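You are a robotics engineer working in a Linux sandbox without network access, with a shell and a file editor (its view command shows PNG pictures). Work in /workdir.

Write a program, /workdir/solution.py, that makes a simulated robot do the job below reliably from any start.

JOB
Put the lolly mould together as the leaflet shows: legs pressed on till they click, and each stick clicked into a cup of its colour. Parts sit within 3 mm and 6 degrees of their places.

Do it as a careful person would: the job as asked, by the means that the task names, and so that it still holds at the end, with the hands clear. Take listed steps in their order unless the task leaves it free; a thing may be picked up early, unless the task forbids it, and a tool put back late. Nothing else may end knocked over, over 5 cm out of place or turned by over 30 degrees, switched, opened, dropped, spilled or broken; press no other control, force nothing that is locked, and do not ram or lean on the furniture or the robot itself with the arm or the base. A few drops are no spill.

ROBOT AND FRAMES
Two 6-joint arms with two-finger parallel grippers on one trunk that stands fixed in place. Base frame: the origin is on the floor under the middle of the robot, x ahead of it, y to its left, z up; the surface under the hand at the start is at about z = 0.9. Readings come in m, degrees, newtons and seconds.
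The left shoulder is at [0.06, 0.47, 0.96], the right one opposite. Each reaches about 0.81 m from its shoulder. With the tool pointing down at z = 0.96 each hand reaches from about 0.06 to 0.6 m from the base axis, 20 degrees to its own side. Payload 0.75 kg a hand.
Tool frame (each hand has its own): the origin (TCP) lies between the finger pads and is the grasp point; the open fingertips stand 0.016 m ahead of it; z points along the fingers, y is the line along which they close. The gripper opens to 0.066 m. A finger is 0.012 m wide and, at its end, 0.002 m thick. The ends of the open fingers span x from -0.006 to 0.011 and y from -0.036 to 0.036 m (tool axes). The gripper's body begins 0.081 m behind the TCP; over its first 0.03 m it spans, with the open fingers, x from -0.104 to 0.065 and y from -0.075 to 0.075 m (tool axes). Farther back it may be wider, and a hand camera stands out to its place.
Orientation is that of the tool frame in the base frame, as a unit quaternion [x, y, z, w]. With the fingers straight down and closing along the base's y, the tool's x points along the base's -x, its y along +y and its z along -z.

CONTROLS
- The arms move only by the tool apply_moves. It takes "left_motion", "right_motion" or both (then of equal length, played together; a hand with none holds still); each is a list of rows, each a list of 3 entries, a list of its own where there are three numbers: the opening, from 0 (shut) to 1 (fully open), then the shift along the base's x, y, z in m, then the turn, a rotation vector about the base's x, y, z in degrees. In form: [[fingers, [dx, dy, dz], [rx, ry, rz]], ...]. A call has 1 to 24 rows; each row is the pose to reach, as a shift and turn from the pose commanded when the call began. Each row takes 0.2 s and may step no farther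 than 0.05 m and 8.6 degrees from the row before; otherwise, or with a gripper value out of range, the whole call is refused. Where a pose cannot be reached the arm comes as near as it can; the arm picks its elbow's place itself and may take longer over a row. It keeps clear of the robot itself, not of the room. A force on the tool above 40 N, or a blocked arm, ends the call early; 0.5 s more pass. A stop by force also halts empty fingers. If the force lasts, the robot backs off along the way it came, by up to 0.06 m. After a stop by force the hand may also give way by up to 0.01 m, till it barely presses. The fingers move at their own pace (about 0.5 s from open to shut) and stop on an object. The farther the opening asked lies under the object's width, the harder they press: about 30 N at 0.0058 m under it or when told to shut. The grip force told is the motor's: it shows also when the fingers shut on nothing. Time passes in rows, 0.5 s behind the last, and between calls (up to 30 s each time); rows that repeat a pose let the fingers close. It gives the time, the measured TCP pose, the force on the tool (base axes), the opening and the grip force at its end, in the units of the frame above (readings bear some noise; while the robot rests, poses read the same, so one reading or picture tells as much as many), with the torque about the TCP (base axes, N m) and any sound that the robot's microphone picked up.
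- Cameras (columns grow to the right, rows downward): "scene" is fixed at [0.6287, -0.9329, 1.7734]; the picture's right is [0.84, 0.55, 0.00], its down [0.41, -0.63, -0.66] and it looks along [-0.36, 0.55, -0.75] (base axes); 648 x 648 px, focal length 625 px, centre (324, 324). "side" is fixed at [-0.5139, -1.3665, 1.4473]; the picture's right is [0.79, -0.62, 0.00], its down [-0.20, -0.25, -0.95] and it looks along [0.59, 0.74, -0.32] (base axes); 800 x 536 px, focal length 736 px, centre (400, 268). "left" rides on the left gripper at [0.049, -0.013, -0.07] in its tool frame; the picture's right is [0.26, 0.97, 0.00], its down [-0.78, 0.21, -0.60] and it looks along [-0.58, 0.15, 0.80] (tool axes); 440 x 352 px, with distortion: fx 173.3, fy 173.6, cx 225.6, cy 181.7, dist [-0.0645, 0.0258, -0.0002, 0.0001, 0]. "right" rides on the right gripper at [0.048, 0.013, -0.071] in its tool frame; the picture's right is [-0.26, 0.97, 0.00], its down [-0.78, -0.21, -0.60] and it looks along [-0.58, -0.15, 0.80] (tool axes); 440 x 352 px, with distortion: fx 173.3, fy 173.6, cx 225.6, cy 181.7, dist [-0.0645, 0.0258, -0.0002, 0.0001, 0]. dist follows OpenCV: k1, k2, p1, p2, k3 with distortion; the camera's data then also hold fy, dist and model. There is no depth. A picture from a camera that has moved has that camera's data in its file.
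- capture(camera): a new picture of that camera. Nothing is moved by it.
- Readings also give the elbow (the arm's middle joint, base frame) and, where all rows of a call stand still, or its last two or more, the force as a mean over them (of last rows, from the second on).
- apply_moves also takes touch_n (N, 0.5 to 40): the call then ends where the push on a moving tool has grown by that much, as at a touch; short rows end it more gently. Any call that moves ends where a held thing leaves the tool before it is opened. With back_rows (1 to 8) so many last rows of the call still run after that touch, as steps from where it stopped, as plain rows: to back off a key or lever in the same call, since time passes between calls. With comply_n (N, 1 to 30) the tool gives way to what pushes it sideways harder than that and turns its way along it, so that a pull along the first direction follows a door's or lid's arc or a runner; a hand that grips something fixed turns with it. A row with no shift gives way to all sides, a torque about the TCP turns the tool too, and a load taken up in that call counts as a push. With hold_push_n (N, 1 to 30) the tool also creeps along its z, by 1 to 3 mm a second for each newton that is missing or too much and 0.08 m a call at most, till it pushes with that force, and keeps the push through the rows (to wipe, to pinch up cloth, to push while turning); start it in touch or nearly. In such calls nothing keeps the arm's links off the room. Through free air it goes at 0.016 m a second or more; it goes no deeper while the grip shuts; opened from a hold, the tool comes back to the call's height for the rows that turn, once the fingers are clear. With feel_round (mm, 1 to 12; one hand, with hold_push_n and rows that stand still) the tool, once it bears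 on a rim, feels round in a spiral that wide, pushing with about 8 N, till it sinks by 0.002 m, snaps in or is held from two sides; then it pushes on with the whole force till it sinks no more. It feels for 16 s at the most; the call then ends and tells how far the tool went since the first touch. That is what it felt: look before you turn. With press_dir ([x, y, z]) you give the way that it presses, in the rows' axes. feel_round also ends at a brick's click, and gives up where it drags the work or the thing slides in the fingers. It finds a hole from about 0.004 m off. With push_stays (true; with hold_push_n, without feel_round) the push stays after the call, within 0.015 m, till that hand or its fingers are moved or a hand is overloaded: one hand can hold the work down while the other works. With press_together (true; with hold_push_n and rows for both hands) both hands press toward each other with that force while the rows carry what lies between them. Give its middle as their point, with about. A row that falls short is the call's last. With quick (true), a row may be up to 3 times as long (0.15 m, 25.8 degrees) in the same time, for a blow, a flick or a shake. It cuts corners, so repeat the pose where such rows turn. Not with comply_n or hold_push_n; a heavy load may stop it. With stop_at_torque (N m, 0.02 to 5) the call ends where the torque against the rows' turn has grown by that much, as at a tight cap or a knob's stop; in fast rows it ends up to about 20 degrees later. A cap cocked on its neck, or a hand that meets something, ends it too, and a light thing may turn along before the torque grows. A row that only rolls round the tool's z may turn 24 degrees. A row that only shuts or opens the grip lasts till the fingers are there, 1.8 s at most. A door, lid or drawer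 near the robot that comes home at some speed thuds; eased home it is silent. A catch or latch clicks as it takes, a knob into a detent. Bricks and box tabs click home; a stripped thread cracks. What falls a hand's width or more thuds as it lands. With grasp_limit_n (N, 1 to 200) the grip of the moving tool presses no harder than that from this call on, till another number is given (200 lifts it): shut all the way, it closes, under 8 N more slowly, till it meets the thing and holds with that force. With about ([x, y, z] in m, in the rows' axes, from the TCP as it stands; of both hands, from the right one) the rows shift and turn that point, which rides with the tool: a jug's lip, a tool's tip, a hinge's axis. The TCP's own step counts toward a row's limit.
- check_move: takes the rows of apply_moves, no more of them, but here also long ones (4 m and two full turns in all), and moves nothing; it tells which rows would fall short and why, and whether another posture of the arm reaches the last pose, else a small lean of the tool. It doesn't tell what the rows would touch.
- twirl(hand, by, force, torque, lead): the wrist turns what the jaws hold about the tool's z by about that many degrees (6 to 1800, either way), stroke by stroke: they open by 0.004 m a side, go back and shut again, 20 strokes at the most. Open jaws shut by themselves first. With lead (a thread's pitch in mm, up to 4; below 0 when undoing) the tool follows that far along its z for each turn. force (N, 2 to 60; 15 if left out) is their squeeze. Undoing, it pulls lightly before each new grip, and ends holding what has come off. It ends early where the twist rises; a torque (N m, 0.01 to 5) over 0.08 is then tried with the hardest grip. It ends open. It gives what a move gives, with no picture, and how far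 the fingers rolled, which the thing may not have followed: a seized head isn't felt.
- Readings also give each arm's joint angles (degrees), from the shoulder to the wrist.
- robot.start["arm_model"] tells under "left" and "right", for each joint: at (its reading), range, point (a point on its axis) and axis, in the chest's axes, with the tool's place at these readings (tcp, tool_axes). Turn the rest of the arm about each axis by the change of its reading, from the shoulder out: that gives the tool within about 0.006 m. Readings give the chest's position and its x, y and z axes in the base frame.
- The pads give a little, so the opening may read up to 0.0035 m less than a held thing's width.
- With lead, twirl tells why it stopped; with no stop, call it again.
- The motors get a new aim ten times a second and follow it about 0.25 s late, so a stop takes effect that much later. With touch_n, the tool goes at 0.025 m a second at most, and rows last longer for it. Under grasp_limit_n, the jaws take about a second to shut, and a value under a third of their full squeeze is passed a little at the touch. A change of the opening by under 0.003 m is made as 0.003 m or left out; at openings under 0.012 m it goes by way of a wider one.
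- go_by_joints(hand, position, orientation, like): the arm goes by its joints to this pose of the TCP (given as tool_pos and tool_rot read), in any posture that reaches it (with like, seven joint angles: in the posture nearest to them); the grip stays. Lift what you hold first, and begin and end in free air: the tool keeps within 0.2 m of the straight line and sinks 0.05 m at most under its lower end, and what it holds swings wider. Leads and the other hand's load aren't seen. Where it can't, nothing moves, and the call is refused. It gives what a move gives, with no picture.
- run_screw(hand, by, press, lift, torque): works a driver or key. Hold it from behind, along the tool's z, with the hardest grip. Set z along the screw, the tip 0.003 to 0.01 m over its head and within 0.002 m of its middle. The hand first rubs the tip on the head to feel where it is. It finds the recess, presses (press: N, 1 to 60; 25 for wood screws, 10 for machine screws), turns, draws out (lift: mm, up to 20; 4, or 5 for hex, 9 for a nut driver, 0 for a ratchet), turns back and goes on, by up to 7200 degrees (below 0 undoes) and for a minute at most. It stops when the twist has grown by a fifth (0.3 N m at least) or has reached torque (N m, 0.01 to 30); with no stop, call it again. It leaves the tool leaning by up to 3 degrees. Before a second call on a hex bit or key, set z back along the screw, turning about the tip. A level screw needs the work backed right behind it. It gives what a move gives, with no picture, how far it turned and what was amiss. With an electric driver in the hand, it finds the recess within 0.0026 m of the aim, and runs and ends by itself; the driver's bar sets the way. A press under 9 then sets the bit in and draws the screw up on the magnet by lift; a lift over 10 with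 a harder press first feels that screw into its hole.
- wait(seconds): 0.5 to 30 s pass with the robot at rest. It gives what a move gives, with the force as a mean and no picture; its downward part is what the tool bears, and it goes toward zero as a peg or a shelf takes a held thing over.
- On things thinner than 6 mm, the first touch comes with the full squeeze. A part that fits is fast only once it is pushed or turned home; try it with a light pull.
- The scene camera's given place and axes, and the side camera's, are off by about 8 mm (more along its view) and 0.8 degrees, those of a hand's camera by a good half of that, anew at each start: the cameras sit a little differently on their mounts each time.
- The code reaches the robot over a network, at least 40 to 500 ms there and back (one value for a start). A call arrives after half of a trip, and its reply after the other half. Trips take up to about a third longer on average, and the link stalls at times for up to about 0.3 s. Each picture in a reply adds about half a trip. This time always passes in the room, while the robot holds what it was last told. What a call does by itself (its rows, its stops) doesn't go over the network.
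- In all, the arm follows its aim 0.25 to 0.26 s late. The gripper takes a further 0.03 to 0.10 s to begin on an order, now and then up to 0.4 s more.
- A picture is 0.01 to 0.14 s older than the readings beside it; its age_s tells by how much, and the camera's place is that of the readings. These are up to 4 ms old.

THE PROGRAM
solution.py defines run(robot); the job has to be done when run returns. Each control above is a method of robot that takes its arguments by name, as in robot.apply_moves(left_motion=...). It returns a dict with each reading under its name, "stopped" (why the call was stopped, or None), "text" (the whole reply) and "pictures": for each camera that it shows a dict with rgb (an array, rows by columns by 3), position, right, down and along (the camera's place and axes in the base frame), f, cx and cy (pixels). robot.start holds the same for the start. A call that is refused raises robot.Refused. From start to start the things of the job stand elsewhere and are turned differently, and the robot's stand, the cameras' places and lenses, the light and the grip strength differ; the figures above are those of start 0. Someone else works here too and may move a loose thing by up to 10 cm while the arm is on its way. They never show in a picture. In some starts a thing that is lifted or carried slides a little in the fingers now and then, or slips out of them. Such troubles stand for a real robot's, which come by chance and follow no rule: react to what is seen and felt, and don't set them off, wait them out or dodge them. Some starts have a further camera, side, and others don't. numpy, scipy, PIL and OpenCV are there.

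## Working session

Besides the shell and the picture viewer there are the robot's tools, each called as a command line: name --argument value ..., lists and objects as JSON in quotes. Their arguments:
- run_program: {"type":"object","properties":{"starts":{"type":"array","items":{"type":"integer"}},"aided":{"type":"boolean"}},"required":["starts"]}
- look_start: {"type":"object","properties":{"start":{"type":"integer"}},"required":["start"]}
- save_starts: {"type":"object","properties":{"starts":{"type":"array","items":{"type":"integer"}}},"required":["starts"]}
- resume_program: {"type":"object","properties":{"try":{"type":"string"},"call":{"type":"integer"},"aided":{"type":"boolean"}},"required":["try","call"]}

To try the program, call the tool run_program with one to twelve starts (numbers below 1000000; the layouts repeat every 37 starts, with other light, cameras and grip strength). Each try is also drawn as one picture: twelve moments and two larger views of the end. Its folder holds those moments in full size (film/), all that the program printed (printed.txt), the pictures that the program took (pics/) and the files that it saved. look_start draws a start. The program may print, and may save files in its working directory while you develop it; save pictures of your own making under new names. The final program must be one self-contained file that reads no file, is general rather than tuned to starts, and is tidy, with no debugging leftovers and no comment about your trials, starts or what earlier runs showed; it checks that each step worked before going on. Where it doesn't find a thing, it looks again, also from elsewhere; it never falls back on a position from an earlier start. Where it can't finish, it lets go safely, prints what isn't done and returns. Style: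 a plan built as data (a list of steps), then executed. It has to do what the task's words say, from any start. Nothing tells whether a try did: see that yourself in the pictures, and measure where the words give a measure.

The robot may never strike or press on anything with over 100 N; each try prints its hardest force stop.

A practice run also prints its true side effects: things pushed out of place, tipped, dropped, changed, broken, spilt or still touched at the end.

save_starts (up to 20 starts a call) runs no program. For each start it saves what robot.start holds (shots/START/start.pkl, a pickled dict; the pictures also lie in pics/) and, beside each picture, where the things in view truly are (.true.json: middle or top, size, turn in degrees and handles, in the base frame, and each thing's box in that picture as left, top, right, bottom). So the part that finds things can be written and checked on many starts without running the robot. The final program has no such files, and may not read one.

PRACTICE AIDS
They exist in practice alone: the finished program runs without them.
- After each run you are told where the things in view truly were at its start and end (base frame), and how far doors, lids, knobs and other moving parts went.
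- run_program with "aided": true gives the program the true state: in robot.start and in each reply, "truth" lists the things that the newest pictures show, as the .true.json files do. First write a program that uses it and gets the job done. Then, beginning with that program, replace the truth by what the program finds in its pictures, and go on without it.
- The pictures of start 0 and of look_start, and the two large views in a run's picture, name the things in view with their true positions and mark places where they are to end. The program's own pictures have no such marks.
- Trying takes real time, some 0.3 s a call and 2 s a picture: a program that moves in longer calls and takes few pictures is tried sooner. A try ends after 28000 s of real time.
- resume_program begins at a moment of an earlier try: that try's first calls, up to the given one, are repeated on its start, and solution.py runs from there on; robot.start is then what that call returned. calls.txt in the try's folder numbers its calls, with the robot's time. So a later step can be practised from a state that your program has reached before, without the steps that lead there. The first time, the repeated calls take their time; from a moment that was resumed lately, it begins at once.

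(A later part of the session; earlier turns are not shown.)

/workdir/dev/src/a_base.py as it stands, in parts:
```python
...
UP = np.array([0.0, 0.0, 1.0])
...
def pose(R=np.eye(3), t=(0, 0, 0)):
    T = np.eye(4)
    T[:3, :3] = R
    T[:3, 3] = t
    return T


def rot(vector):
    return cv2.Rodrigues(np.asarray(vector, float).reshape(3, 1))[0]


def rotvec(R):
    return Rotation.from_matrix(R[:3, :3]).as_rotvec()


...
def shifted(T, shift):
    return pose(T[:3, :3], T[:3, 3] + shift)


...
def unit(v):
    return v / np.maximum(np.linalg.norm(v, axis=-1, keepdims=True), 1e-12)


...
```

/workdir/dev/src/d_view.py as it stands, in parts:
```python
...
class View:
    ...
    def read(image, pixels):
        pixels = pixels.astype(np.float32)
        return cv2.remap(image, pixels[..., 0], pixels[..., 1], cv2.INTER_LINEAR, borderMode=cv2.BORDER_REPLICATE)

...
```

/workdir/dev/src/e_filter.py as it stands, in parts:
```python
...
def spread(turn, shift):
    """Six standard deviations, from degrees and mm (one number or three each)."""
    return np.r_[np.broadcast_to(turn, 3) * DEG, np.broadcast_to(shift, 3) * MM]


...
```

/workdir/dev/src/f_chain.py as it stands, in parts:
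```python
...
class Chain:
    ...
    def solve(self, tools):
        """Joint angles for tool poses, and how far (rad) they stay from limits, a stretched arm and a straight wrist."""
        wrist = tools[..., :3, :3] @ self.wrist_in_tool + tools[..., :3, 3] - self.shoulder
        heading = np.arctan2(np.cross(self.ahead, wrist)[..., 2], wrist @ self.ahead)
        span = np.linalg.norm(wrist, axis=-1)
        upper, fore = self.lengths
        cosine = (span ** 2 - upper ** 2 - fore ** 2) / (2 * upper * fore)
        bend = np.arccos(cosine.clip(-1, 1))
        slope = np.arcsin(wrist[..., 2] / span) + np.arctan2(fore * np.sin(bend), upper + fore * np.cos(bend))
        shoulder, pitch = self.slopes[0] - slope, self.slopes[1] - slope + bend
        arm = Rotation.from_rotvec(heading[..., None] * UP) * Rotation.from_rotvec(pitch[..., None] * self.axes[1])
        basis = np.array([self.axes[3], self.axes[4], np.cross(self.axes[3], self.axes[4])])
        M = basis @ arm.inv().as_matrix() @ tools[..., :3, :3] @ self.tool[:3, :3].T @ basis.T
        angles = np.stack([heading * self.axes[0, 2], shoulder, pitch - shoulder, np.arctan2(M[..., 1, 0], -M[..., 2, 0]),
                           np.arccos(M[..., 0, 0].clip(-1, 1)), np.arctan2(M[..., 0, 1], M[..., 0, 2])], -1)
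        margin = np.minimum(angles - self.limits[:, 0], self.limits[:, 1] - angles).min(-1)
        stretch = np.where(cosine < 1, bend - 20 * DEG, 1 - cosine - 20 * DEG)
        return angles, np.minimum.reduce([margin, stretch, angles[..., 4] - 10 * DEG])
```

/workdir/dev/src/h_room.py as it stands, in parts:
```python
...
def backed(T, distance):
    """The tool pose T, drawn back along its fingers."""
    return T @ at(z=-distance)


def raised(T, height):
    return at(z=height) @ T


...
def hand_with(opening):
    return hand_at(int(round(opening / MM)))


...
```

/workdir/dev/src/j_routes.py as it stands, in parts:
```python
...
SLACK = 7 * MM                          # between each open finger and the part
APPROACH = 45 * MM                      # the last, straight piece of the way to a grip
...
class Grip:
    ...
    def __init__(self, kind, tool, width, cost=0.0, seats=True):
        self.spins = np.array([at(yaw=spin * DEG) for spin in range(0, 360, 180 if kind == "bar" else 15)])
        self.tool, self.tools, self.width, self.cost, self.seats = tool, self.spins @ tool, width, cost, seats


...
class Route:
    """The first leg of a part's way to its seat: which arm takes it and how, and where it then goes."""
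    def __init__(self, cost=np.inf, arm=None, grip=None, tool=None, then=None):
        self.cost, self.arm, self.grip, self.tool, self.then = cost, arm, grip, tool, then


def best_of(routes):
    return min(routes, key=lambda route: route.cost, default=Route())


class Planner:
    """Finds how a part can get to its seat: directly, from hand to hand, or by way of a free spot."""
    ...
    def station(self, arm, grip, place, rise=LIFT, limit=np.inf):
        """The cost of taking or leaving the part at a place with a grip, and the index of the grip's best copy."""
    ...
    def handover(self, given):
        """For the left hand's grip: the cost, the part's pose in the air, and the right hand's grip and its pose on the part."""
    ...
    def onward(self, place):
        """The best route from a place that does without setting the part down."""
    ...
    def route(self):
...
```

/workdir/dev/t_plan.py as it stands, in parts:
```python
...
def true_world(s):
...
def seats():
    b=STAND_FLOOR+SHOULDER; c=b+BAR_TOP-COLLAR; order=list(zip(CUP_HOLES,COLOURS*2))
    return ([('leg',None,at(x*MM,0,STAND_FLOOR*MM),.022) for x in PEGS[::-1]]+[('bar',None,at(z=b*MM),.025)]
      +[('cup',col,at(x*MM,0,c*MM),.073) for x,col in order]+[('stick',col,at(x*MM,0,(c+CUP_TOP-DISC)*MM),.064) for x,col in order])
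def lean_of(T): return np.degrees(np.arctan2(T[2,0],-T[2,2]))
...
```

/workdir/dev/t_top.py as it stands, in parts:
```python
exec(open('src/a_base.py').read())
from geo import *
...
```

```bash
cd /workdir; cat dev/src/i_world.py dev/src/j_routes.py
```

```text
# ---------------------------------------------------------------- finding things

DOWN = pose(np.diag([-1.0, 1.0, -1.0]))

# The two rims (r, z in mm) on which a round part lies when it is on its side.
RIMS = {"cup": [((11, 1.5), (18, COLLAR))], "leg": [((12, 4.5), (9, SHOULDER))],
        "stick": [((19.4, 56.5), (7.5, 95)), ((3.2, 1.5), (19.4, DISC))]}

# Where to look for parts, in the kit's frame (mm), and the part of the counter where they may be.
LOOKOUTS = [("left", 60, 70), ("left", -90, 70), ("right", 320, 20), ("left", 20, 190), ("right", 480, 40), ("right", 420, 170),
            ("right", 250, 130), ("left", 120, -30), ("left", -100, -30), ("left", -120, 190), ("left", 150, 170),
            ("right", 570, 150), ("right", 550, -20), ("left", -230, 60)]
WORK_AREA = ((-290, -110), (680, 290))


def leaning(heading, lean):
    """The tool's turn with its fingers leaning from straight down toward a heading."""
    return at(yaw=heading) @ pose(rot([0, -lean, 0])) @ DOWN


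def lying(rims):
    """A round part on its side, its middle over the origin and its top toward x."""
    (r0, z0), (r1, z1) = np.array(rims) * MM
    R = rot([0, np.pi / 2 - np.arctan2(r1 - r0, z1 - z0), 0])
    return pose(R, -(R @ [0, 0, 45 * MM]) * [1, 1, 0] - (R @ [r0, 0, z0]) * UP)


def rest_poses(kind, step=15):
    """The ways in which a part can rest on a level surface at the origin."""
    yaws = [at(yaw=yaw * DEG) for yaw in range(0, 360, step)]
    if kind == "bar":
        return [at(yaw=yaw * DEG) for yaw in range(-135, -44, 5)]
    return [np.eye(4)] * (kind != "stick") + [yaw @ lying(rims) for rims in RIMS[kind] for yaw in yaws]


def grid(xs, ys, step):
    return np.array([(x, y, 0.0) for x in np.arange(xs[0], xs[1] + step / 2, step) for y in np.arange(ys[0], ys[1] + step / 2, step)])


class World:
    """The robot's picture of its work, and the looking that keeps it true."""

    def __init__(self, robot):
        self.robot, self.estimate = robot, Estimate()
        self.arms = self.left, self.right = [Arm(robot, self.estimate, hand) for hand in HANDS]
        self.left.pair = self.right.pair = self.arms
        self.kit = Body(self.estimate, "kit", kit_shapes())
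        self.leaflet = Body(self.estimate, "leaflet", leaflet_shapes())
        self.stand = Body(self.estimate, "stand", stand_shapes())
        kinds = [("bar", None), ("leg", None), ("leg", None)] + [(k, c) for k in ("stick", "cup") for c in COLOURS * 2]
        self.parts = [Body(self.estimate, kind, part_shapes(kind, colour), colour) for kind, colour in kinds]
        self.bar = self.parts[0]
        self.seated = set()

    def bodies(self):
        return [body for body in [self.left.tool, self.right.tool, self.kit, self.leaflet, self.stand] + self.parts if body.known]

    def room(self, *without, instead=()):
        return Room([(body, body.pose) for body in self.bodies() if body not in without] + list(instead))

    def other(self, arm):
        return self.right if arm is self.left else self.left

    def travel(self, arm, goal):
        if arm.miss(goal) > 2 * MM:
            arm.follow(free_path(arm, self.room(arm.tool, arm.held), goal))
            if arm.held:
                arm.held.loosen(spread([2, 2, 0.5], [1.5, 1.5, 1.5]))

    def ground(self, point):
        """The height of what a thing would rest on at this point."""
        x, y, _ = np.abs(carry(inverse(self.kit.pose), point) / MM - [0, 61, 0])
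        if x < 210 and y < 92:
            return TABLE + (KIT_TOP if carry(inverse(self.kit.pose), point)[1] > 31 * MM else KIT_PLATE) * MM
        x, y, _ = np.abs(carry(inverse(self.stand.pose), point) / MM)
        return TABLE + (STAND_FLOOR * MM if self.stand.known and x < 165 and y < 42 else 0)

    # ------------------------------------------------------------ single pictures

    def fit(self, view, arm, body, limit=30):
        return fit(view, arm.camera, body, self.bodies(), limit)

    def look(self, arm):
        """Takes a picture and lays the large things on it, which tells where the camera is."""
        view = View(self.robot.capture(camera=arm.hand)["pictures"][arm.hand])
        if not arm.held and arm.gap > 40 * MM and arm.looks < 3:
            arm.looks += bool(fit(view, arm.camera, arm.tool, []))
        self.stand.loosen(spread([0, 0, 0.05], [0.2, 0.2, 0]))
        large = [body for body in (self.bar, self.stand, self.kit) if body.known and body is not arm.held]
        large.sort(key=lambda body: -Outline(view, arm.camera, body, self.bodies()).count)
        view.fits = {body: self.fit(view, arm, body) for body in large}
        return view

    def search(self, view, arm, body, seeds, span, sigma):
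        """Looks for a body round some poses, up to span away on the level. Leaves it where it suits best."""
        before, saved = (body.parent, body.anchor, body.known), self.estimate.saved()
        screens, ranked = [self.left.tool, self.right.tool], []
        for seed in seeds:
            body.put(None, seed, sigma)
            outline = Outline(view, arm.camera, body, screens, spacing=4)
            if outline.count >= 12:
                some = slice(None, None, max(1, outline.count // 50))
                shifts = grid((-span, span), (-span, span), 2 * np.linalg.norm(seed[:3, 3] - arm.camera.pose[:3, 3]) / view.focal[0])
                pixels = view.project(carry(outline.to_camera, outline.points[some] + shifts[:, None]))
                scores = view.agreement(pixels, outline.normals[some], outline.looks[some], 1.2) * outline.count / (outline.count + 15)
                ranked.append((scores.max(), shifted(seed, shifts[scores.argmax()])))
        best = (0, None)
        for _, T in sorted(ranked, key=lambda pair: -pair[0])[:6]:
            self.estimate.restore(saved)
            body.put(None, T, sigma, pivot=carry(T, body.middle))
            result = self.fit(view, arm, body, limit=8)
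            if result and result.hits >= MIN_HITS[body.kind] and result.merit > best[0]:
                best = (result.merit, (T, self.estimate.saved()))
        body.parent, body.anchor, body.known = (None, best[1][0], True) if best[1] else before
        self.estimate.restore(best[1][1] if best[1] else saved)
        return best[1] is not None

    def fill_kit(self, view, arm):
        """Notes which parts stand in the kit's own places."""
        places = [("leg", at(x * MM, y * MM, KIT_PLATE * MM)) for x, y in KIT_LEGS]
        places += [(kind, at(x * MM, y * MM, KIT_SOCKET * MM)) for kind, y in KIT_ROWS.items() for x in KIT_SLOTS]
        for kind, place in places:
            T = self.kit.pose @ place
            if any(part.known and np.linalg.norm(part.pose[:3, 3] - T[:3, 3]) < 15 * MM for part in self.parts):
                continue
            pixels = view.project(carry(inverse(arm.camera.pose) @ T, np.outer(np.linspace(55, 75, 5) * MM, UP)))
            colour = None if kind == "leg" else max(COLOURS, key=lambda c: view.read(view.shares[c], pixels[None]).mean())
            part = next((p for p in self.parts if not p.known and (p.kind, p.colour) == (kind, colour)), None)
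            if part:
                saved = self.estimate.saved()
                part.put(self.kit, place, spread(0.7, [0.5, 0.5, 0.3]))
                result = self.fit(view, arm, part)
                if not result or result.hits < MIN_HITS[kind]:
                    part.known = False
                    self.estimate.restore(saved)

    def blobs(self, view, arm, colour):
        """Points of the work area over which the picture shows this colour where no known part explains it."""
        mask = np.uint8(view.shares[colour] > 0.5)
        for part in self.parts:
            seen = carry(inverse(arm.camera.pose) @ part.pose, part.points)
            if part.known and part.colour == colour and seen[:, 2].min() > 0.01:
                hull = cv2.convexHull(np.int32(view.project(seen)))
                cv2.polylines(cv2.fillConvexPoly(mask, hull, 0), [hull], True, 0, 5)
        _, _, stats, middles = cv2.connectedComponentsWithStats(mask)
        eye, points = arm.camera.pose[:3, 3], []
        for area, middle in sorted(zip(stats[1:, cv2.CC_STAT_AREA], middles[1:]), key=lambda pair: -pair[0])[:8]:
            ray = arm.camera.pose[:3, :3] @ view.rays(middle)
            depth = (TABLE + 30 * MM - eye[2]) / min(ray[2], -1e-3)
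            local = carry(inverse(self.kit.pose), eye + ray * depth)[:2] / MM
            if area * (depth / view.focal[0] / MM) ** 2 > 250 and (local > WORK_AREA[0]).all() and (local < WORK_AREA[1]).all():
                points.append(eye + ray * depth)
        return points

    def search_near(self, view, arm, part, points, span):
        """Looks for a loose part round some points, in each way that it can rest."""
        places = [at(point[0], point[1], self.ground(point)) for point in points]
        seeds = [place @ rest for place in places for rest in rest_poses(part.kind)]
        return self.search(view, arm, part, seeds, span, spread([2.5, 2.5, 8], [15, 15, 1.5]))

    def scan(self, view, arm):
        """Looks through a picture for the coloured parts that are still missing."""
        for colour in COLOURS:
            for point in self.blobs(view, arm, colour):
                missing = {part.kind: part for part in self.parts if not part.known and part.colour == colour}
                any(self.search_near(view, arm, missing[kind], [point], 30 * MM) for kind in sorted(missing))

    # ------------------------------------------------------------ looking round

    def viewpoint(self, arm, point, distance):
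        """A free pose from which the camera has the point ahead of the fingers."""
        radial = np.arctan2(*(point - arm.chain.shoulder)[1::-1])
        options = list(product(radial * np.array([0, 0.5, 1, 1.4]), np.arange(-10, 56, 13) * DEG, (1, 1.2, 1.45)))
        sight = unit(np.array([-0.15, 0.05 * arm.side, 1]))
        tools = np.array([at(*point) @ leaning(heading, lean) @ at(*(-arm.camera.local[:3, 3] - sight * distance * scale))
                          for heading, lean, scale in options])
        angles, margin = arm.chain.solve(tools)
        costs = strain(angles, margin) + [heading ** 2 + (lean / (25 * DEG)) ** 2 + 8 * (scale - 1) for heading, lean, scale in options]
        room = self.room(arm.tool, arm.held)
        _, i = cheapest(costs, lambda i: crowding(room.arm_gap(arm, tools[i], FULL_GAP, angles[i], arm.held), 40 * MM), 40)
        return None if i is None else tools[i]

    def inspect(self, arm, point, distance=0.24):
        """Goes to look at a point; gives the picture, or None if there is no place to look from."""
        goal = self.viewpoint(arm, point, distance)
        if goal is None:
            return None
        if not arm.held:
            arm.opening = FULL_GAP
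        self.travel(arm, goal)
        return self.look(arm)

    def park(self, arm):
        goal = at(0.27, 0.33 * arm.side, TABLE + 0.24) @ leaning(-0.5 * arm.side, 0.15)
        if arm.side * arm.tool.pose[1, 3] < 0.28 or arm.tool.pose[2, 3] < TABLE + 0.2:
            self.travel(arm, goal)

    def make_way(self, arm, point):
        """Takes the other arm away if it is near a point where this one is to work."""
        other = self.other(arm)
        if np.linalg.norm((other.tool.pose[:3, 3] - point)[:2]) < 0.3 or other.side * (other.tool.pose[1, 3] - point[1]) < 0.1:
            self.park(other)

    def find_large(self, arm, body, middle, height):
        """Finds the bar or the stand, which lie across the robot's front, somewhere round a point."""
        for dx, dy in ((0, 0), (0.08, 0), (-0.05, 0.08), (-0.05, -0.08), (0.12, 0.08), (0.12, -0.08)):
            point = np.array([middle[0] + dx, middle[1] + dy, TABLE])
            self.make_way(arm, point)
            view = self.inspect(arm, point, 0.32)
            seeds = [at(x, y, height, yaw * DEG) for x, y, _ in grid((-0.1, 0.1), (-0.08, 0.08), 0.1) + point
                     for yaw in range(-118, -61, 4)]
            if view and self.search(view, arm, body, seeds, 0.055, spread([0.1, 0.1, 4], [20, 20, 0.3])):
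                return view
        raise Failed(f"the {body} was not found")

    def survey(self):
        view = self.find_large(self.left, self.bar, (0.37, 0.17), TABLE + KIT_BED * MM)
        self.kit.put(None, at(*self.bar.pose[:2, 3], TABLE, yaw_of(self.bar.pose)), spread([0.05, 0.05, 4], [20, 20, 0.2]))
        self.bar.put(self.kit, at(z=KIT_BED * MM), spread([0.1, 0.1, 0.2], [1, 0.7, 0.2]))
        self.leaflet.put(self.kit, np.eye(4), spread(0, 0))
        self.fit(view, self.left, self.bar, limit=6)
        self.fit(view, self.left, self.kit)
        self.fill_kit(view, self.left)
        self.scan(view, self.left)
        self.scan(self.find_large(self.right, self.stand, carry(self.kit.pose, [0.41, 0.05, 0]), TABLE), self.right)
        self.gather(lambda: all(part.known for part in self.parts))

    def gather(self, enough):
        """Looks from place after place till enough parts are known."""
        for hand, x, y in LOOKOUTS:
            if enough():
                return
            arm, point = self.arms[HANDS.index(hand)], carry(self.kit.pose, [x * MM, y * MM, 0.03])
            self.make_way(arm, point)
            view = self.inspect(arm, point)
            if view:
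                self.fill_kit(view, arm)
                self.scan(view, arm)


# ---------------------------------------------------------------- grips and routes

PINCH = np.array([3.5, 0, 8]) * MM      # the point between the fingertips that meets a part's axis
SLACK = 7 * MM                          # between each open finger and the part
APPROACH = 45 * MM                      # the last, straight piece of the way to a grip
LIFT = 28 * MM                          # a part is lifted straight up by this much


class Grip:
    """A way to hold a part: the tool's pose in the part's frame, with the copies that the part's symmetry gives."""

    def __init__(self, kind, tool, width, cost=0.0, seats=True):
        self.spins = np.array([at(yaw=spin * DEG) for spin in range(0, 360, 180 if kind == "bar" else 15)])
        self.tool, self.tools, self.width, self.cost, self.seats = tool, self.spins @ tool, width, cost, seats


def grips(kind, leans, width, height, x=0, heading=0, best=32, cost=0.0, seats=True):
    return [Grip(kind, at(x * MM, 0, height * MM) @ leaning(heading * DEG, lean * DEG) @ at(*-PINCH), width * MM,
                 cost + min(((lean - best) / 18) ** 2, 4 + abs(lean) / 30), seats) for lean in leans]


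UPRIGHT, SIDEWAYS = (10, 22, 32, 42, 50, 57), (-68, -58, 66, 74, 90, -90)
GRIPS = {
    "leg": grips("leg", UPRIGHT + SIDEWAYS, 18, 70),
    "cup": grips("cup", UPRIGHT + SIDEWAYS, 36, 73),
    "stick": (grips("stick", UPRIGHT + SIDEWAYS[:4], 15, 83)
              + grips("stick", (50, 60, 70, 85, 107, -107), 38.8, 55.3, best=60, seats=False)
              + grips("stick", (75, 90, 107, 125, -90, -107, -125), 6.4, 28, best=100, cost=1, seats=False)),
    "bar": (grips("bar", (0, 15, 25, 35, 45), 48, 5, best=25)
            + [grip for x in (-88, 88) for grip in grips("bar", (-12, 0, 12, 24), 14, 8.5, x, 90, best=5, seats=False)]),
}


class Route:
    """The first leg of a part's way to its seat: which arm takes it and how, and where it then goes."""

    def __init__(self, cost=np.inf, arm=None, grip=None, tool=None, then=None):
        self.cost, self.arm, self.grip, self.tool, self.then = cost, arm, grip, tool, then


def best_of(routes):
    return min(routes, key=lambda route: route.cost, default=Route())


class Planner:
    """Finds how a part can get to its seat: directly, from hand to hand, or by way of a free spot."""

    def __init__(self, world, part, seat, rise):
        self.world, self.part = world, part
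        self.room = world.room(part, world.left.tool, world.right.tool)
        self.seat_costs = {grip: grip.cost + self.station(world.right, grip, seat, rise)[0] for grip in GRIPS[part.kind] if grip.seats}
        self.seat_costs = {grip: cost for grip, cost in self.seat_costs.items() if cost < np.inf}
        self.handover = lru_cache(maxsize=None)(self.handover)

    def station(self, arm, grip, place, rise=LIFT, limit=np.inf):
        """The cost of taking or leaving the part at a place with a grip, and the index of the grip's best copy."""
        tools = place @ grip.tools
        stages = np.array([tools, backed(tools, APPROACH), raised(tools, rise)])
        angles, margin = arm.chain.solve(stages)
        costs = strain(angles, margin).max(0)

        def crowded(i):
            gap = self.room.arm_gap(arm, stages[0, i], grip.width + 2 * SLACK, angles[0, i])
            for k in (1, 2):
                if gap > 3 * MM:
                    gap = min(gap, self.room.arm_gap(arm, stages[k, i], grip.width + 2 * SLACK, angles[k, i]))
            return crowding(gap)
        return cheapest(np.where(costs < limit, costs, np.inf), crowded, 24)

    def pick(self, arm, onward, place, then):
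        """The best grip for an arm at a place, given what each grip costs from there on."""
        best = Route()
        for grip in sorted(onward, key=onward.get):
            cost, i = self.station(arm, grip, place, limit=best.cost - onward[grip])
            if cost + onward[grip] < best.cost:
                best = Route(cost + onward[grip], arm, grip, grip.tools[i], then)
        return best

    def handover(self, given):
        """For the left hand's grip: the cost, the part's pose in the air, and the right hand's grip and its pose on the part."""
        world, part = self.world, self.part
        giver = Room([(hand_with(given.width + SLACK), given.tool)])
        takes = [(cost + crowding(giver.gap(hand_with(grip.width + 2 * SLACK), tool, False), 20 * MM), grip, tool)
                 for grip, cost in self.seat_costs.items() for tool in grip.tools]
        takes = sorted((take for take in takes if take[0] < np.inf), key=lambda take: take[0])[:16]
        if not takes:
            return np.inf, None, None, None
        tilts = [pose(rot([a * DEG, b * DEG, 0])) for a, b in ((0, 0), (20, 0), (-20, 0), (0, 20), (0, -20), (-40, 0), (-30, -25))]
        options = list(product(world.kit.pose[0, 3] + np.array([0.03, 0.08]), (-0.07, 0, 0.07), (0.07, 0.11, 0.15),
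                               tilts[:1] if part.kind == "bar" else tilts, range(0, 360, 15)))
        places = np.array([at(x, y, TABLE + z) @ tilt @ at(yaw=yaw * DEG) for x, y, z, tilt, yaw in options])
        left_angles, margin = world.left.chain.solve(places @ given.tool)
        costs = strain(left_angles, margin) + 10 * (places[:, 2, 3] - TABLE) + 4 * (1 - places[:, 2, 2])
        order = np.argsort(costs)[:500]
        tools = places[order, None] @ np.array([tool for _, _, tool in takes])
        angles, margin = world.right.chain.solve(np.array([tools, backed(tools, APPROACH)]))
        costs = strain(angles, margin).max(0) + costs[order, None] + [cost for cost, _, _ in takes]
        which, costs = costs.argmin(1), costs.min(1)

        def crowded(i):
            place, j = places[order[i]], which[i]
            return crowding(min(self.room.gap(part, place), self.room.arm_gap(world.right, tools[i, j], FULL_GAP, angles[0, i, j]),
                                self.room.arm_gap(world.left, place @ given.tool, FULL_GAP, left_angles[order[i]])), 35 * MM)
        cost, i = cheapest(costs, crowded, 80)
        return (np.inf, None, None, None) if i is None else (cost, places[order[i]], *takes[which[i]][1:])

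    def onward(self, place):
        """The best route from a place that does without setting the part down."""
        route = self.pick(self.world.right, self.seat_costs, place, "seat")
        if route.cost > 4 and self.part.kind in ("stick", "bar"):
            reached = [grip for grip in GRIPS[self.part.kind]
                       if not grip.seats and self.station(self.world.left, grip, place)[0] < np.inf]
            costs = {grip: 4 + grip.cost + self.handover(grip)[0] for grip in reached}
            route = best_of([route, self.pick(self.world.left, costs, place, "hand over")])
        return route

    def spots(self, upright):
        """Free places to set the part down, each with a cost for the risk that it tips or rolls off."""
        kit, kind = self.world.kit.pose, self.part.kind
        if upright:
            spots = [(1.0, at(x * MM, y * MM, KIT_PLATE * MM)) for x, y in product((115, 150), (0,))]
            spots += [(0.0, at(x * MM, KIT_ROWS["cup"] * MM, KIT_SOCKET * MM)) for x in KIT_SLOTS[-2:] if kind == "cup"]
            spots += [(1.0 + (y < 0), at(x * MM, y * MM)) for x, y in product((245, 280, 320, 360), (-25, 5, 45, 85, 125))]
        else:
            spots = [(1.0, at(x * MM, y * MM, z * MM) @ rest) for x, y, z in ((135, 0, KIT_PLATE), (280, -15, 0), (330, -15, 0), (270, 60, 0))
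                     for rest in rest_poses(kind, 45)[kind != "stick":][:8]]
        others = self.world.room(self.part, self.world.left.tool, self.world.right.tool, self.world.kit)
        spots = [(cost + crowding(others.gap(self.part, kit @ spot, False), 30 * MM), kit @ spot) for cost, spot in spots]
        return [spot for spot in spots if spot[0] < np.inf]

    def set_down(self, arm, grip_costs, upright):
        """The best grip and spot for an arm to leave the part where it can go on from; the route's tool is the spot."""
        spots = [(cost + self.onward(spot).cost, spot) for cost, spot in self.spots(upright)]
        best = Route()
        for cost, spot in sorted(spots, key=lambda pair: pair[0]):
            if cost + min(grip_costs.values(), default=np.inf) < best.cost:
                route = self.pick(arm, {grip: cost + extra for grip, extra in grip_costs.items()}, spot, "set down")
                best = best_of([best, Route(route.cost, arm, route.grip, spot, "set down")])
        return best

    def route(self):
        place = self.part.pose
        best = self.onward(place)
        ways = [upright for upright in (True, False) if self.part.kind != "bar" and not (upright and self.part.kind == "stick")]
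        for upright, arm in product(ways, self.world.arms):
            if best.cost > (7 if upright else 25):
                picks = {grip: self.station(arm, grip, place) for grip in GRIPS[self.part.kind]}
                costs = {grip: 4 + grip.cost + cost for grip, (cost, _) in picks.items() if cost < np.inf}
                route = self.set_down(arm, costs, upright) if costs else Route()
                if route.cost < best.cost:
                    best = Route(route.cost, arm, route.grip, route.grip.tools[picks[route.grip][1]], "set down")
        return best
```

```bash
cd /workdir; cat dev/lib.py dev/t_plan.py dev/t_world.py; cat solution.py | head -60; ls runs runs/*
```

```text
import glob,pickle,json,os,time
_here=os.path.dirname(os.path.abspath(__file__))
for _f in sorted(glob.glob(_here+'/src/*.py')): exec(compile(open(_f).read(),_f,'exec'))
np.set_printoptions(precision=3, suppress=True, linewidth=200)
def campose(p):
    R=np.array([p['right'],p['down'],p['along']],float).T
    u,_,v=np.linalg.svd(R); return pose(u@v,p['position'])
def toolpose(st,h): return pose(Rotation.from_quat(st[h+'_tool_rot']).as_matrix(),st[h+'_tool_pos'])
def draw(view,camera,bodies,others=None,s=2,rgb=None):
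    im=cv2.resize(np.ascontiguousarray((view.image if rgb is None else rgb)[...,::-1]).astype(np.uint8),None,fx=s,fy=s,interpolation=cv2.INTER_CUBIC)
    for b in bodies:
        o=Outline(view,camera,b,others or bodies)
        if o.count==0: continue
        off,cl,amid=view.find_edges(o.pixels,o.normals,o.looks,2)
        for p,f,c,a in zip(o.pixels,off,cl,amid):
            col=(0,200,0) if c>.25 and abs(f)<1 else (255,0,0) if a else (0,0,255)
            cv2.circle(im,tuple(np.rint(((p+.5)*s-.5)*8).astype(int)),6,col,-1,cv2.LINE_AA,3)
    return im
def tile(ims,cols):
    ims=list(ims)+[ims[0]*0]*(-len(ims)%cols)
    return np.vstack([np.hstack(ims[i:i+cols]) for i in range(0,len(ims),cols)])
def truth_pose(t):
    kind={'mould stand':'stand','holder bar':'bar','lolly cup':'cup','lolly stick':'stick','stand leg':'leg'}.get(t['name'])
    if kind is None: return None,None
    R=rot([0,0,t['yaw']*DEG])
    if kind=='stick' and t['tilt']>30: R=None
    c=np.array(t['centre'],float)
    if R is None: return kind,None
    h={'stand':17,'bar':10,'cup':78,'stick':95,'leg':98}[kind]
    return kind,pose(R,c-UP*h*MM/2)
def colour_of(view,campose_,T,h):
    px=view.project(carry(inverse(campose_),carry(T,np.array([[0,0,z] for z in np.linspace(.03,h,6)]))))
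    return px
from lib import *
from t_world import CUPC,STC
import sys
class Fake:
    class Refused(Exception): pass
    def __init__(s,d): s.start=d
def things(s):
    th={}
    for f in glob.glob(f'/workdir/shots/{s}/pics/*.true.json'):
        j=json.load(open(f))
        for t in (j if isinstance(j,list) else j['things']): th[(t['name'],tuple(t['centre']))]=t
    return list(th.values())
def lying_pose(t):
    # truth yaw of a lying stick: heading of its own x axis; both senses are tried by the caller
    T=at(yaw=(t['yaw']+LY)*DEG)@lying(RIMS['stick'][0]); c=carry(T,[0,0,.0475]); return shifted(T,np.r_[np.array(t['centre'][:2])-c[:2],TABLE])
LY=0
def true_world(s):
    d=pickle.load(open(f'/workdir/shots/{s}/start.pkl','rb')); W=World(Fake(d)); th=things(s); z=spread(0,0)
    bar=[truth_pose(t)[1] for t in th if t['name']=='holder bar'][0]; K=at(*bar[:2,3],TABLE,yaw_of(bar))
    W.kit.put(None,K,z); W.leaflet.put(W.kit,np.eye(4),z); W.bar.put(W.kit,at(z=.014),z)
    loose=[]
    def new(k,c): return next(p for p in W.parts if not p.known and p.kind==k and (c=='?' or p.colour==c))
    for t in th:
        k,T=truth_pose(t)
        if k=='stand': W.stand.put(None,at(*T[:2,3],TABLE,(yaw_of(T)%np.pi)-np.pi),z)
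        elif k=='leg': new(k,None).put(None,T,z)
        elif k in('cup','stick'):
            if T is None: loose.append((k,lying_pose(t))); continue
            x,y,_=(inverse(K)@T)[:3,3]/MM; sl=min(KIT_SLOTS,key=lambda v:abs(v-x))
            if abs(sl-x)<4 and abs(y-KIT_ROWS[k])<4: new(k,(CUPC if k=='cup' else STC)[sl]).put(None,T,z)
            else: loose.append((k,T))
    for k,T in loose: new(k,'?').put(None,T,z)
    return W
def seats():
    b=STAND_FLOOR+SHOULDER; c=b+BAR_TOP-COLLAR; order=list(zip(CUP_HOLES,COLOURS*2))
    return ([('leg',None,at(x*MM,0,STAND_FLOOR*MM),.022) for x in PEGS[::-1]]+[('bar',None,at(z=b*MM),.025)]
      +[('cup',col,at(x*MM,0,c*MM),.073) for x,col in order]+[('stick',col,at(x*MM,0,(c+CUP_TOP-DISC)*MM),.064) for x,col in order])
def lean_of(T): return np.degrees(np.arctan2(T[2,0],-T[2,2]))
if __name__=='__main__':
  for s in map(int,sys.argv[1:]):
    W=true_world(s); out=[]; t0=time.time()
    for kind,col,local,rise in seats():
        cands=[p for p in W.parts if (p.kind,p.colour)==(kind,col) and p not in W.seated]
        p=min(cands,key=lambda p:p.pose[1,3]); t=time.time()
        pl=Planner(W,p,W.stand.pose@local,rise); r=pl.route()
        ly='~' if abs(p.pose[2,2])<.5 else ''
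        out.append('%s%s:%s%s %.0f %s'%(kind[0],ly,{'seat':'D','hand over':'H','set down':'S',None:'NONE'}[r.then],r.arm.hand[0] if r.arm else '',r.cost,'%.0f'%lean_of(r.tool) if r.arm else 'seatgrips %d'%len(pl.seat_costs)))
        p.put(W.stand,local,spread(0,0)); W.seated.add(p)
    print(s,'%.0fs'%(time.time()-t0),' | '.join(out),flush=True)
from lib import *
CUPC={150:'yellow',90:'teal',30:'pink',-30:'pink',-90:'yellow',-150:'teal'}
STC={150:'yellow',90:'pink',30:'teal',-30:'teal',-90:'yellow',-150:'pink'}
def world_from(E,truth):
    B=[]
    bar=[truth_pose(t)[1] for t in truth if t['name']=='holder bar'][0]
    K=pose(bar[:3,:3],[bar[0,3],bar[1,3],TABLE])
    if K[1,0]>0: K=K@at(yaw=np.pi)
    kit=Body(E,'kit',kit_shapes()); kit.put(None,K,spread([0,0,.3],[.3,.3,0])); B.append(kit)
    for t in truth:
        k,T=truth_pose(t)
        if T is None: continue
        if k=='stand':
            b=Body(E,k,stand_shapes()); b.put(None,at(T[0,3],T[1,3],TABLE,yaw_of(T)),spread([0,0,.3],[.3,.3,0])); B.append(b); continue
        loc=inverse(K)@T; x,y,z=loc[:3,3]/MM
        if k=='bar': b=Body(E,k,part_shapes(k)); b.put(kit,at(0,0,14*MM),spread(0,0))
        elif k=='leg': b=Body(E,k,part_shapes(k)); b.put(kit,at(np.sign(x)*.191,-.003,.006),spread(0.2,0.3))
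        else:
            s=min(KIT_SLOTS,key=lambda v:abs(v-x)); row=KIT_CUP_ROW if k=='cup' else KIT_STICK_ROW
            if abs(s-x)<4 and abs(y-row)<4:
                c=(CUPC if k=='cup' else STC)[s]; b=Body(E,k,part_shapes(k,c),c); b.put(kit,at(s*MM,row*MM,.004),spread(0.2,0.3))
            else:
                b=Body(E,k,part_shapes(k,'yellow'),'yellow'); b.put(None,at(T[0,3],T[1,3],TABLE),spread(0,[.3,.3,0]))
        B.append(b)
    return B
if __name__=='__main__':
  L=pickle.load(open('../runs/003_start0/log.pkl','rb'))
  ims=[]
  for d in L[1:]:
    if 'pictures' not in d: continue
    h,p=list(d['pictures'].items())[0]; st=d['state']
    E=Estimate(); B=world_from(E,d['truth'])
    T=toolpose(st,h)
    tool=Body(E,'tool',hand_shapes(st[h+'_finger_gap'])); tool.put(None,T,spread(2.5,6))
    cam=Body(E,'camera'); cam.put(tool,inverse(T)@campose(p),spread(0.3,5))
    v=View(p); t=time.time(); out=[]
    f=fit(v,cam,tool,[]); out.append('F %.2f'%f.score)
    order=sorted(B,key=lambda b:{'bar':0 if h=='left' else 2,'stand':1}.get(b.kind,3))
    for b in order:
        f=fit(v,cam,b,B+[tool])
        if f.count>10: out.append('%s %.2f/%.1f'%(b.kind[:3],f.score,f.surprise))
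    e=tool.pose; print(d['tag'],'dt',(e[:3,3]-T[:3,3])*1e3,'dr',np.degrees(rotvec(e[:3,:3]@T[:3,:3].T)),'cam',cam.local[:3,3]*1e3,'q',st[h+'_joint angles'],'%.1fs'%(time.time()-t)); print('    ',' '.join(out))
    if d['tag'] in ('cap left b','cap left e','cap right b','cap right d'): ims.append(draw(v,cam,B+[tool],s=1.8,rgb=p['rgb']))
  cv2.imwrite('../v/a.png',tile(ims,2))
import numpy as np, pickle, time
from scipy.spatial.transform import Rotation as Rot
np.set_printoptions(precision=4, suppress=True, linewidth=200)
def toolR(az, tilt, roll=0):
    "az: heading (deg) toward which the fingers lean, tilt from straight down"
    return (Rot.from_euler('z', az, degrees=True) * Rot.from_euler('y', -tilt, degrees=True) * Rot.from_quat([0,1,0,0]) * Rot.from_euler('z', roll, degrees=True))
class X:
    def __init__(s, robot):
        s.r = robot; s.last = robot.start; s.log = []; s.grip = {'left':1.0,'right':1.0}
        s.keep('start', robot.start)
    def keep(s, tag, rep, **kw):
        d = {k:v for k,v in rep.items() if k!='pictures'}
        d['tag']=tag; d.update(kw)
        if tag.startswith('cap') or tag=='start':
            d['pictures']={c:dict(p) for c,p in rep['pictures'].items()}
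        s.log.append(d)
    def pose(s,h):
        return np.array(s.last[h+'_tool_pos']), Rot.from_quat(s.last[h+'_tool_rot'])
    def rows(s,h,rows,tag='move',**kw):
        t=time.time()
        s.last=s.r.apply_moves(**{h+'_motion':rows},**kw)
        s.keep(tag,s.last,hand=h,rows=rows,kw=kw,real=time.time()-t)
        if s.last['stopped']: print('STOP',tag,s.last['stopped'])
        return s.last
    def shift(s,h,d,rv=(0,0,0),g=None,step=0.03,hold=1,tag='move',**kw):
        if g is not None: s.grip[h]=g
        d=np.array(d,float); rv=np.array(rv,float)
        n=int(max(1,np.ceil(np.linalg.norm(d)/step),np.ceil(np.linalg.norm(rv)/8)))
        rows=[[s.grip[h],(d*(i+1)/n).tolist(),(rv*(i+1)/n).tolist()] for i in range(n)]
        rows+= [rows[-1]]*min(hold,24-n)
        return s.rows(h,rows,tag,**kw)
    def go(s,h,p,R,it=2,g=None,**kw):
        for i in range(it):
            p0,R0=s.pose(h)
            s.shift(h,np.array(p)-p0,(R*R0.inv()).as_rotvec(degrees=True),g=g,**kw)
            p0,R0=s.pose(h)
            print('go',h,i,'err mm',(p0-p)*1000,'deg',(R0*R.inv()).as_rotvec(degrees=True),'F',s.last[h+'_wrist_force'],'t',s.last['time_s'],'real %.1f'%s.log[-1]['real'])
            if s.last['stopped']: break
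    def cap(s,c,tag=''):
        t=time.time()
        rep=s.r.capture(camera=c)
        s.keep('cap '+c+' '+tag,rep,state={k:v for k,v in s.last.items() if k not in('pictures','truth','text')},real=time.time()-t)
        return rep
    def save(s):
        pickle.dump(s.log,open('log.pkl','wb'))
def run(robot):
    x=X(robot)
    try:
        r=x.shift('left',[0,0,0.01])
        print(r['text']); print(r.keys(), list(r['pictures'].keys()))
        r=x.cap('left'); print(r['text']); print(r.keys(), x.log[-1]['real'])
        x.go('right',[0.27,-0.25,1.10],toolR(0,0)); x.cap('right','a')
        x.go('left',[0.27,0.175,1.08],toolR(0,0)); x.cap('left','a')
        x.go('left',[0.33,0.175,1.06],toolR(0,-20)); x.cap('left','b')
        x.go('left',[0.36,0.25,1.06],toolR(-35,15)); x.cap('left','c')
        x.go('left',[0.30,0.10,1.04],toolR(0,0)); x.cap('left','d')
        x.go('left',[0.29,0.17,0.99],toolR(0,20)); x.cap('left','e')
        x.go('left',[0.29,0.17,1.06],toolR(0,20),it=1)
        x.go('left',[0.25,0.40,1.06],toolR(0,0)); x.cap('left','f')
        x.shift('left',[0,0,0],g=0.0,hold=3); x.cap('left','shut')
runs:
003_start0

runs/003_start0:
calls.txt
film
film.png
log.pkl
pics
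printed.txt
solution.py
```

View /workdir/start0/pics/000_scene.png

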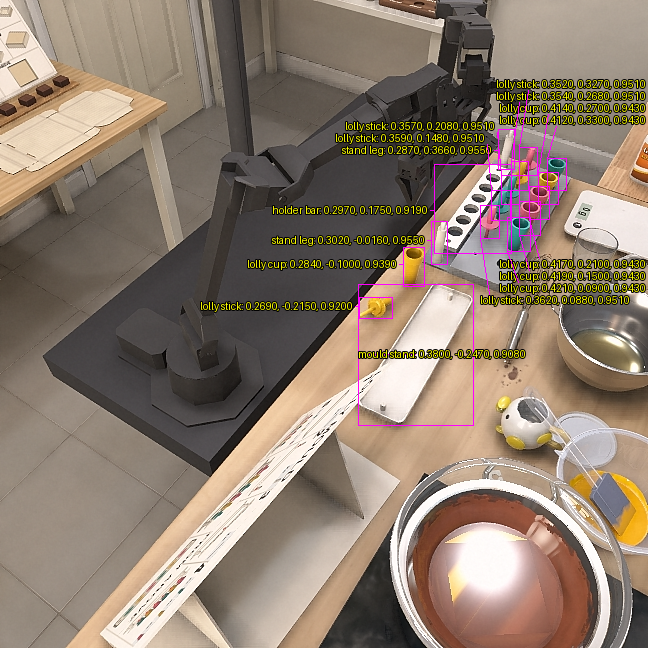

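```bash
cd /workdir/dev; time python3 t_plan.py 0 32 2>&1 | tail -20
```

```text
Traceback (most recent call last):
  File "/workdir/dev/t_plan.py", line 45, in <module>
    pl=Planner(W,p,W.stand.pose@local,rise); r=pl.route()
  File "/workdir/dev/src/j_routes.py", line 53, in __init__
    self.seat_costs = {grip: grip.cost + self.station(world.right, grip, seat, rise)[0] for grip in GRIPS[part.kind] if grip.seats}
                                         ~~~~~~~~~~~~^^^^^^^^^^^^^^^^^^^^^^^^^^^^^^^
  File "/workdir/dev/src/j_routes.py", line 61, in station
    angles, margin = arm.chain.solve(stages)
                     ~~~~~~~~~~~~~~~^^^^^^^^
  File "/workdir/dev/src/f_chain.py", line 46, in solve
    arm = Rotation.from_rotvec(heading[..., None] * UP) * Rotation.from_rotvec(pitch[..., None] * self.axes[1])
          ~~~~~~~~~~~~~~~~~~~~^^^^^^^^^^^^^^^^^^^^^^^^^
  File "scipy/spatial/transform/_rotation.pyx", line 1280, in scipy.spatial.transform._rotation.Rotation.from_rotvec
ValueError: Expected `rot_vec` to have shape (3,) or (N, 3), got (3, 24, 3)
real	0m0.956s
user	0m1.051s
sys	0m0.112s
```

```bash
cd /workdir/dev; python3 - <<'E'
import re
p='src/a_base.py'; s=open(p).read()
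s=s.replace('''def rotvec(R):''','''def turns(axis, angles):
    """Rotations about one axis by an array of angles."""
    K, angles = np.cross(np.eye(3), axis), np.asarray(angles)[..., None, None]
    return np.eye(3) + np.sin(angles) * K + (1 - np.cos(angles)) * K @ K


def rotvec(R):''')
open(p,'w').write(s)
p='src/f_chain.py'; s=open(p).read()
s=s.replace('''        arm = Rotation.from_rotvec(heading[..., None] * UP) * Rotation.from_rotvec(pitch[..., None] * self.axes[1])
''','''        undone = turns(self.axes[1], -pitch) @ turns(UP, -heading)
''').replace("arm.inv().as_matrix()","undone")
open(p,'w').write(s)
E
python3 -c "
from lib import *
print(np.allclose(turns(unit(np.array([1,2,3.])),.7),rot(unit(np.array([1,2,3.]))*.7)))"
time python3 t_plan.py 0 32 2>&1 | tail -20
```

```text
True
0 17s l:Dr 0 -32 | l:Sl 8 -42 | b:NONE inf seatgrips 5 | c:Sl 20 -32 | c:Dr 14 68 | c:Dr 20 68 | c:Sl 21 -22 | c:Sl 21 -22 | c:NONE inf seatgrips 0 | s:Dr 0 -32 | s~:Dr 9 -66 | s:Dr 1 -50 | s:Hl 11 -60 | s:Hl 11 -60 | s:Dr 5 -57
32 21s l:Dr 1 -42 | l:Sl 6 -32 | b:NONE inf seatgrips 2 | c:Sl 21 -32 | c:Sl 21 -32 | c:Sl 21 -32 | c:Sl 21 -32 | c:Sl 22 -32 | c:NONE inf seatgrips 0 | s:Hl 12 -60 | s~:Dr 9 -66 | s:Hl 11 -60 | s:Hl 11 -60 | s:Hl 11 -60 | s:Hl 11 -60
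real	0m39.223s
user	0m39.091s
sys	0m0.324s
```

```bash
cd /workdir/dev; head -12 ../runs/003_start0/calls.txt | cut -c1-200; ls ../runs/003_start0/pics | head -5; python3 - <<'E'
import pickle
L=pickle.load(open('../runs/003_start0/log.pkl','rb'))
print(L[1]['text'][:900]); print([ (t['name']) for t in L[2]['truth']])
E
cat > /tmp/dbg.py <<'E'
import sys; sys.path.insert(0,'/workdir/dev')
from t_plan import *
W=true_world(0)
S=seats()
for kind,col,local,rise in S[:2]:
    p=[p for p in W.parts if p.kind==kind and p not in W.seated][0]; p.put(W.stand,local,spread(0,0)); W.seated.add(p)
kind,col,local,rise=S[2]
pl=Planner(W,W.bar,W.stand.pose@local,rise)
for g in GRIPS['bar']:
    print(lean_of(g.tool).round(),g.tool[:3,3].round(3),g.seats,pl.seat_costs.get(g),pl.station(W.left,g,W.bar.pose),pl.station(W.right,g,W.bar.pose), None if g.seats else pl.handover(g)[0])
E
python3 /tmp/dbg.py
```

```text
1 1.2 s apply_moves
2 1.8 s capture
3 4.6 s apply_moves
4 6.1 s apply_moves
5 6.6 s capture
6 8.8 s apply_moves
7 10.3 s apply_moves
8 10.9 s capture
9 13.0 s apply_moves
10 14.5 s apply_moves
11 15.0 s capture
12 17.9 s apply_moves
000_left.json
000_left.png
000_right.json
000_right.png
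000_scene.json
time_s: 1.2
left_tool_pos: [0.2677, 0.1102, 1.1174]
left_tool_rot: [0.002, 1.0, 0.01, -0.006]
left_wrist_force: [-4.3, 8.9, -7.1]
left_ft_torque: [-0.04, -0.03, 0.0]
left_finger_gap: 0.0661
left_gripper_force: 0.0
left_joint angles: [60.0, 14.1, 0.0, 60.3, 0.1, 106.9, 59.8]
left_elbow: [0.1259, 0.357, 1.2361]
right_tool_pos: [0.2755, -0.0859, 1.107]
right_tool_rot: [-0.004, 1.0, -0.011, -0.006]
right_wrist_force: [-4.1, -5.7, -4.6]
right_ft_torque: [0.08, -0.02, 0.03]
right_finger_gap: 0.0661
right_gripper_force: 0.1
right_joint angles: [60.7, 19.8, 0.0, 53.8, 0.1, 107.9, 60.2]
right_elbow: [0.1372, -0.3321, 1.222]
left joints allow a turn about the tool's z of: [230.0, -110.0]
chest position: [-0.0001, -0.0001, 0.9599]
chest axes: [[1.0, 0.0, 0.0], [0.0, 1.0, 0.0], [0.0, 0.0, 1.0]]
['mould stand', 'holder bar', 'lolly cup', 'lolly cup', 'lolly cup', 'lolly cup', 'lolly cup', 'lolly cup', 'stand leg', 'stand leg', 'lolly stick', 'lolly stick', 'lolly stick', 'lolly stick', 'lolly stick', 'lolly stick']
0.0 [0.004 0.    0.013] True 2.126259661056297 (inf, None) (inf, None) None
-15.0 [0.001 0.    0.014] True 0.6442239656317874 (inf, None) (inf, None) None
-25.0 [-0.     0.     0.014] True 0.5399259348448898 (inf, None) (inf, None) None
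-35.0 [-0.002  0.     0.014] True 1.1625647547859423 (inf, None) (inf, None) None
-45.0 [-0.003  0.     0.013] True 3.809302846519282 (inf, None) (inf, None) None
12.0 [-0.088  0.005  0.016] False None (inf, None) (inf, None) 6.187652026668427
0.0 [-0.088  0.004  0.016] False None (inf, None) (inf, None) 6.534281266046052
-12.0 [-0.088  0.002  0.017] False None (inf, None) (inf, None) 6.038886745994813
-24.0 [-0.088 -0.     0.017] False None (inf, None) (inf, None) 6.5508638586898025
12.0 [0.088 0.005 0.016] False None (inf, None) (inf, None) 7.338937871207558
0.0 [0.088 0.004 0.016] False None (inf, None) (inf, None) 7.879309040669695
-12.0 [0.088 0.002 0.017] False None (inf, None) (inf, None) 7.44181868017575
-24.0 [ 0.088 -0.     0.017] False None (inf, None) (inf, None) 8.091072553858073
```

```bash
cd /workdir/dev; python3 - <<'E'
p='src/j_routes.py'; s=open(p).read()
s=s.replace("stages = np.array([tools, backed(tools, APPROACH), raised(tools, rise)])","stages = np.array([raised(tools, 4 * MM), backed(tools, APPROACH), raised(tools, rise)])")
s=s.replace('''    def __init__(self, cost=np.inf, arm=None, grip=None, tool=None, then=None):
        self.cost, self.arm, self.grip, self.tool, self.then = cost, arm, grip, tool, then''','''    def __init__(self, cost=np.inf, arm=None, grip=None, spin=None, then=None, spot=None):
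        self.cost, self.arm, self.grip, self.spin, self.then, self.spot = cost, arm, grip, spin, then, spot''')
s=s.replace("best = Route(cost + onward[grip], arm, grip, grip.tools[i], then)","best = Route(cost + onward[grip], arm, grip, grip.spins[i], then)")
s=s.replace('''hand_with(grip.width + 2 * SLACK), tool, False), 20 * MM), grip, tool)
                 for grip, cost in self.seat_costs.items() for tool in grip.tools]''','''hand_with(grip.span), spin @ grip.tool, False), 20 * MM), grip, spin)
                 for grip, cost in self.seat_costs.items() for spin in grip.spins]''')
s=s.replace("tools = places[order, None] @ np.array([tool for _, _, tool in takes])","tools = places[order, None] @ np.array([spin @ grip.tool for _, grip, spin in takes])")
s=s.replace("grip.width + 2 * SLACK","grip.span")
s=s.replace("self.spins @ tool, width, cost, seats\n","self.spins @ tool, width, cost, seats\n        self.span = min(width + 2 * SLACK, FULL_GAP)\n")
s=s.replace("and the right hand's grip and its pose on the part.","and the right hand's grip with its spin.")
s=s.replace('''"""The best grip and spot for an arm to leave the part where it can go on from; the route's tool is the spot."""''','''"""The best grip and spot for an arm to leave the part where it can go on from."""''')
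s=s.replace('''                best = best_of([best, Route(route.cost, arm, route.grip, spot, "set down")])''','''                if route.cost < best.cost:
                    best, route.spot = route, spot @ route.spin''')
s=s.replace('''                    best = Route(route.cost, arm, route.grip, route.grip.tools[picks[route.grip][1]], "set down")''','''                    best, route.spin = route, route.grip.spins[picks[route.grip][1]]''')
open(p,'w').write(s)
p='t_plan.py'; s=open(p).read()
s=s.replace("lean_of(r.tool)","-lean_of(r.grip.tool)").replace("at(x*MM,0,c*MM),.073","at(x*MM,0,c*MM+.003),.073").replace("p.put(W.stand,local,spread(0,0))","p.put(W.stand,shifted(local,-UP*.003*(kind=='cup')),spread(0,0))")
open(p,'w').write(s)
E
(python3 t_plan.py 0 32 23 14 & python3 t_plan.py 26 5 31 13; wait) 2>&1 | tail -20
```

```text
0 18s l:Dr 0 32 | l:Sl 8 42 | b:Hl 14 -0 | c:Sl 6 22 | c:Dr 1 32 | c:Dr 2 42 | c:Sl 6 22 | c:Sl 6 22 | c:Sl 6 32 | s:Dr 0 32 | s~:Dr 6 66 | s:Dr 1 50 | s:Hl 10 60 | s:Hl 11 60 | s:Dr 5 57
26 34s l:Dr 0 32 | l:Sl 6 32 | b:Hl 12 -0 | c:Sl 6 22 | c:Dr 1 32 | c:Dr 2 42 | c:Sl 6 22 | c:Sl 6 22 | c:Sl 6 32 | s~:Sr 16 90 | s:Dr 0 32 | s:Dr 1 42 | s:Hl 11 60 | s:Hl 11 60 | s:Dr 4 57
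32 22s l:Dr 1 42 | l:Sl 6 32 | b:NONE inf seatgrips 2 | c:Sl 8 32 | c:Sl 8 32 | c:Sl 7 32 | c:Sl 8 32 | c:Sl 8 32 | c:Sl 10 42 | s:Hl 12 60 | s~:Dr 7 66 | s:Hl 11 60 | s:Hl 11 60 | s:Hl 11 60 | s:Hl 11 60
23 18s l:Dr 2 22 | l:Sl 5 32 | b:Hl 14 12 | c:Sl 6 22 | c:Dr 4 50 | c:Sl 6 32 | c:Sl 7 32 | c:Sl 7 32 | c:Sl 7 32 | s:Dr 1 42 | s:Dr 0 32 | s:Dr 4 57 | s:Hl 11 70 | s:Hl 11 60 | s:Hl 11 60
5 26s l:Dr 1 32 | l:Sl 6 32 | b:Hl 14 -0 | c:Sl 7 32 | c:Sl 7 32 | c:Dr 1 32 | c:Sl 7 32 | c:Sl 8 32 | c:Sl 8 32 | s:Dr 5 57 | s~:Dr 7 66 | s:Hl 11 60 | s:Hl 11 70 | s:Hl 11 60 | s:Hl 11 60
31 15s l:Dr 7 50 | l:Sl 5 42 | b:Hl 13 -0 | c:Dr 2 42 | c:Dr 2 32 | c:Dr 2 32 | c:Dr 6 50 | c:Sl 7 22 | c:Sl 7 32 | s:Dr 0 32 | s:Dr 0 32 | s:Dr 0 42 | s:Hl 11 60 | s:Hl 11 60 | s:Dr 1 50
14 25s l:Dr 0 32 | l:Sl 6 32 | b:Hl 13 12 | c:Sl 7 32 | c:Sl 7 32 | c:Sl 7 32 | c:Sl 7 32 | c:Sl 7 32 | c:Sl 7 32 | s:Dr 7 66 | s:Dr 1 42 | s~:Hl 9 90 | s:Hl 11 70 | s:Hl 11 60 | s:Hl 11 60
13 24s l:Dr 0 32 | l:Sl 6 32 | b:Hl 13 -0 | c:Sl 6 22 | c:Dr 1 32 | c:Dr 5 50 | c:Sl 7 32 | c:Sl 7 32 | c:Sl 7 32 | s:Dr 0 42 | s:Dr 0 32 | s~:Hl 9 90 | s:Hl 11 60 | s:Hl 11 60 | s:Dr 1 50
```

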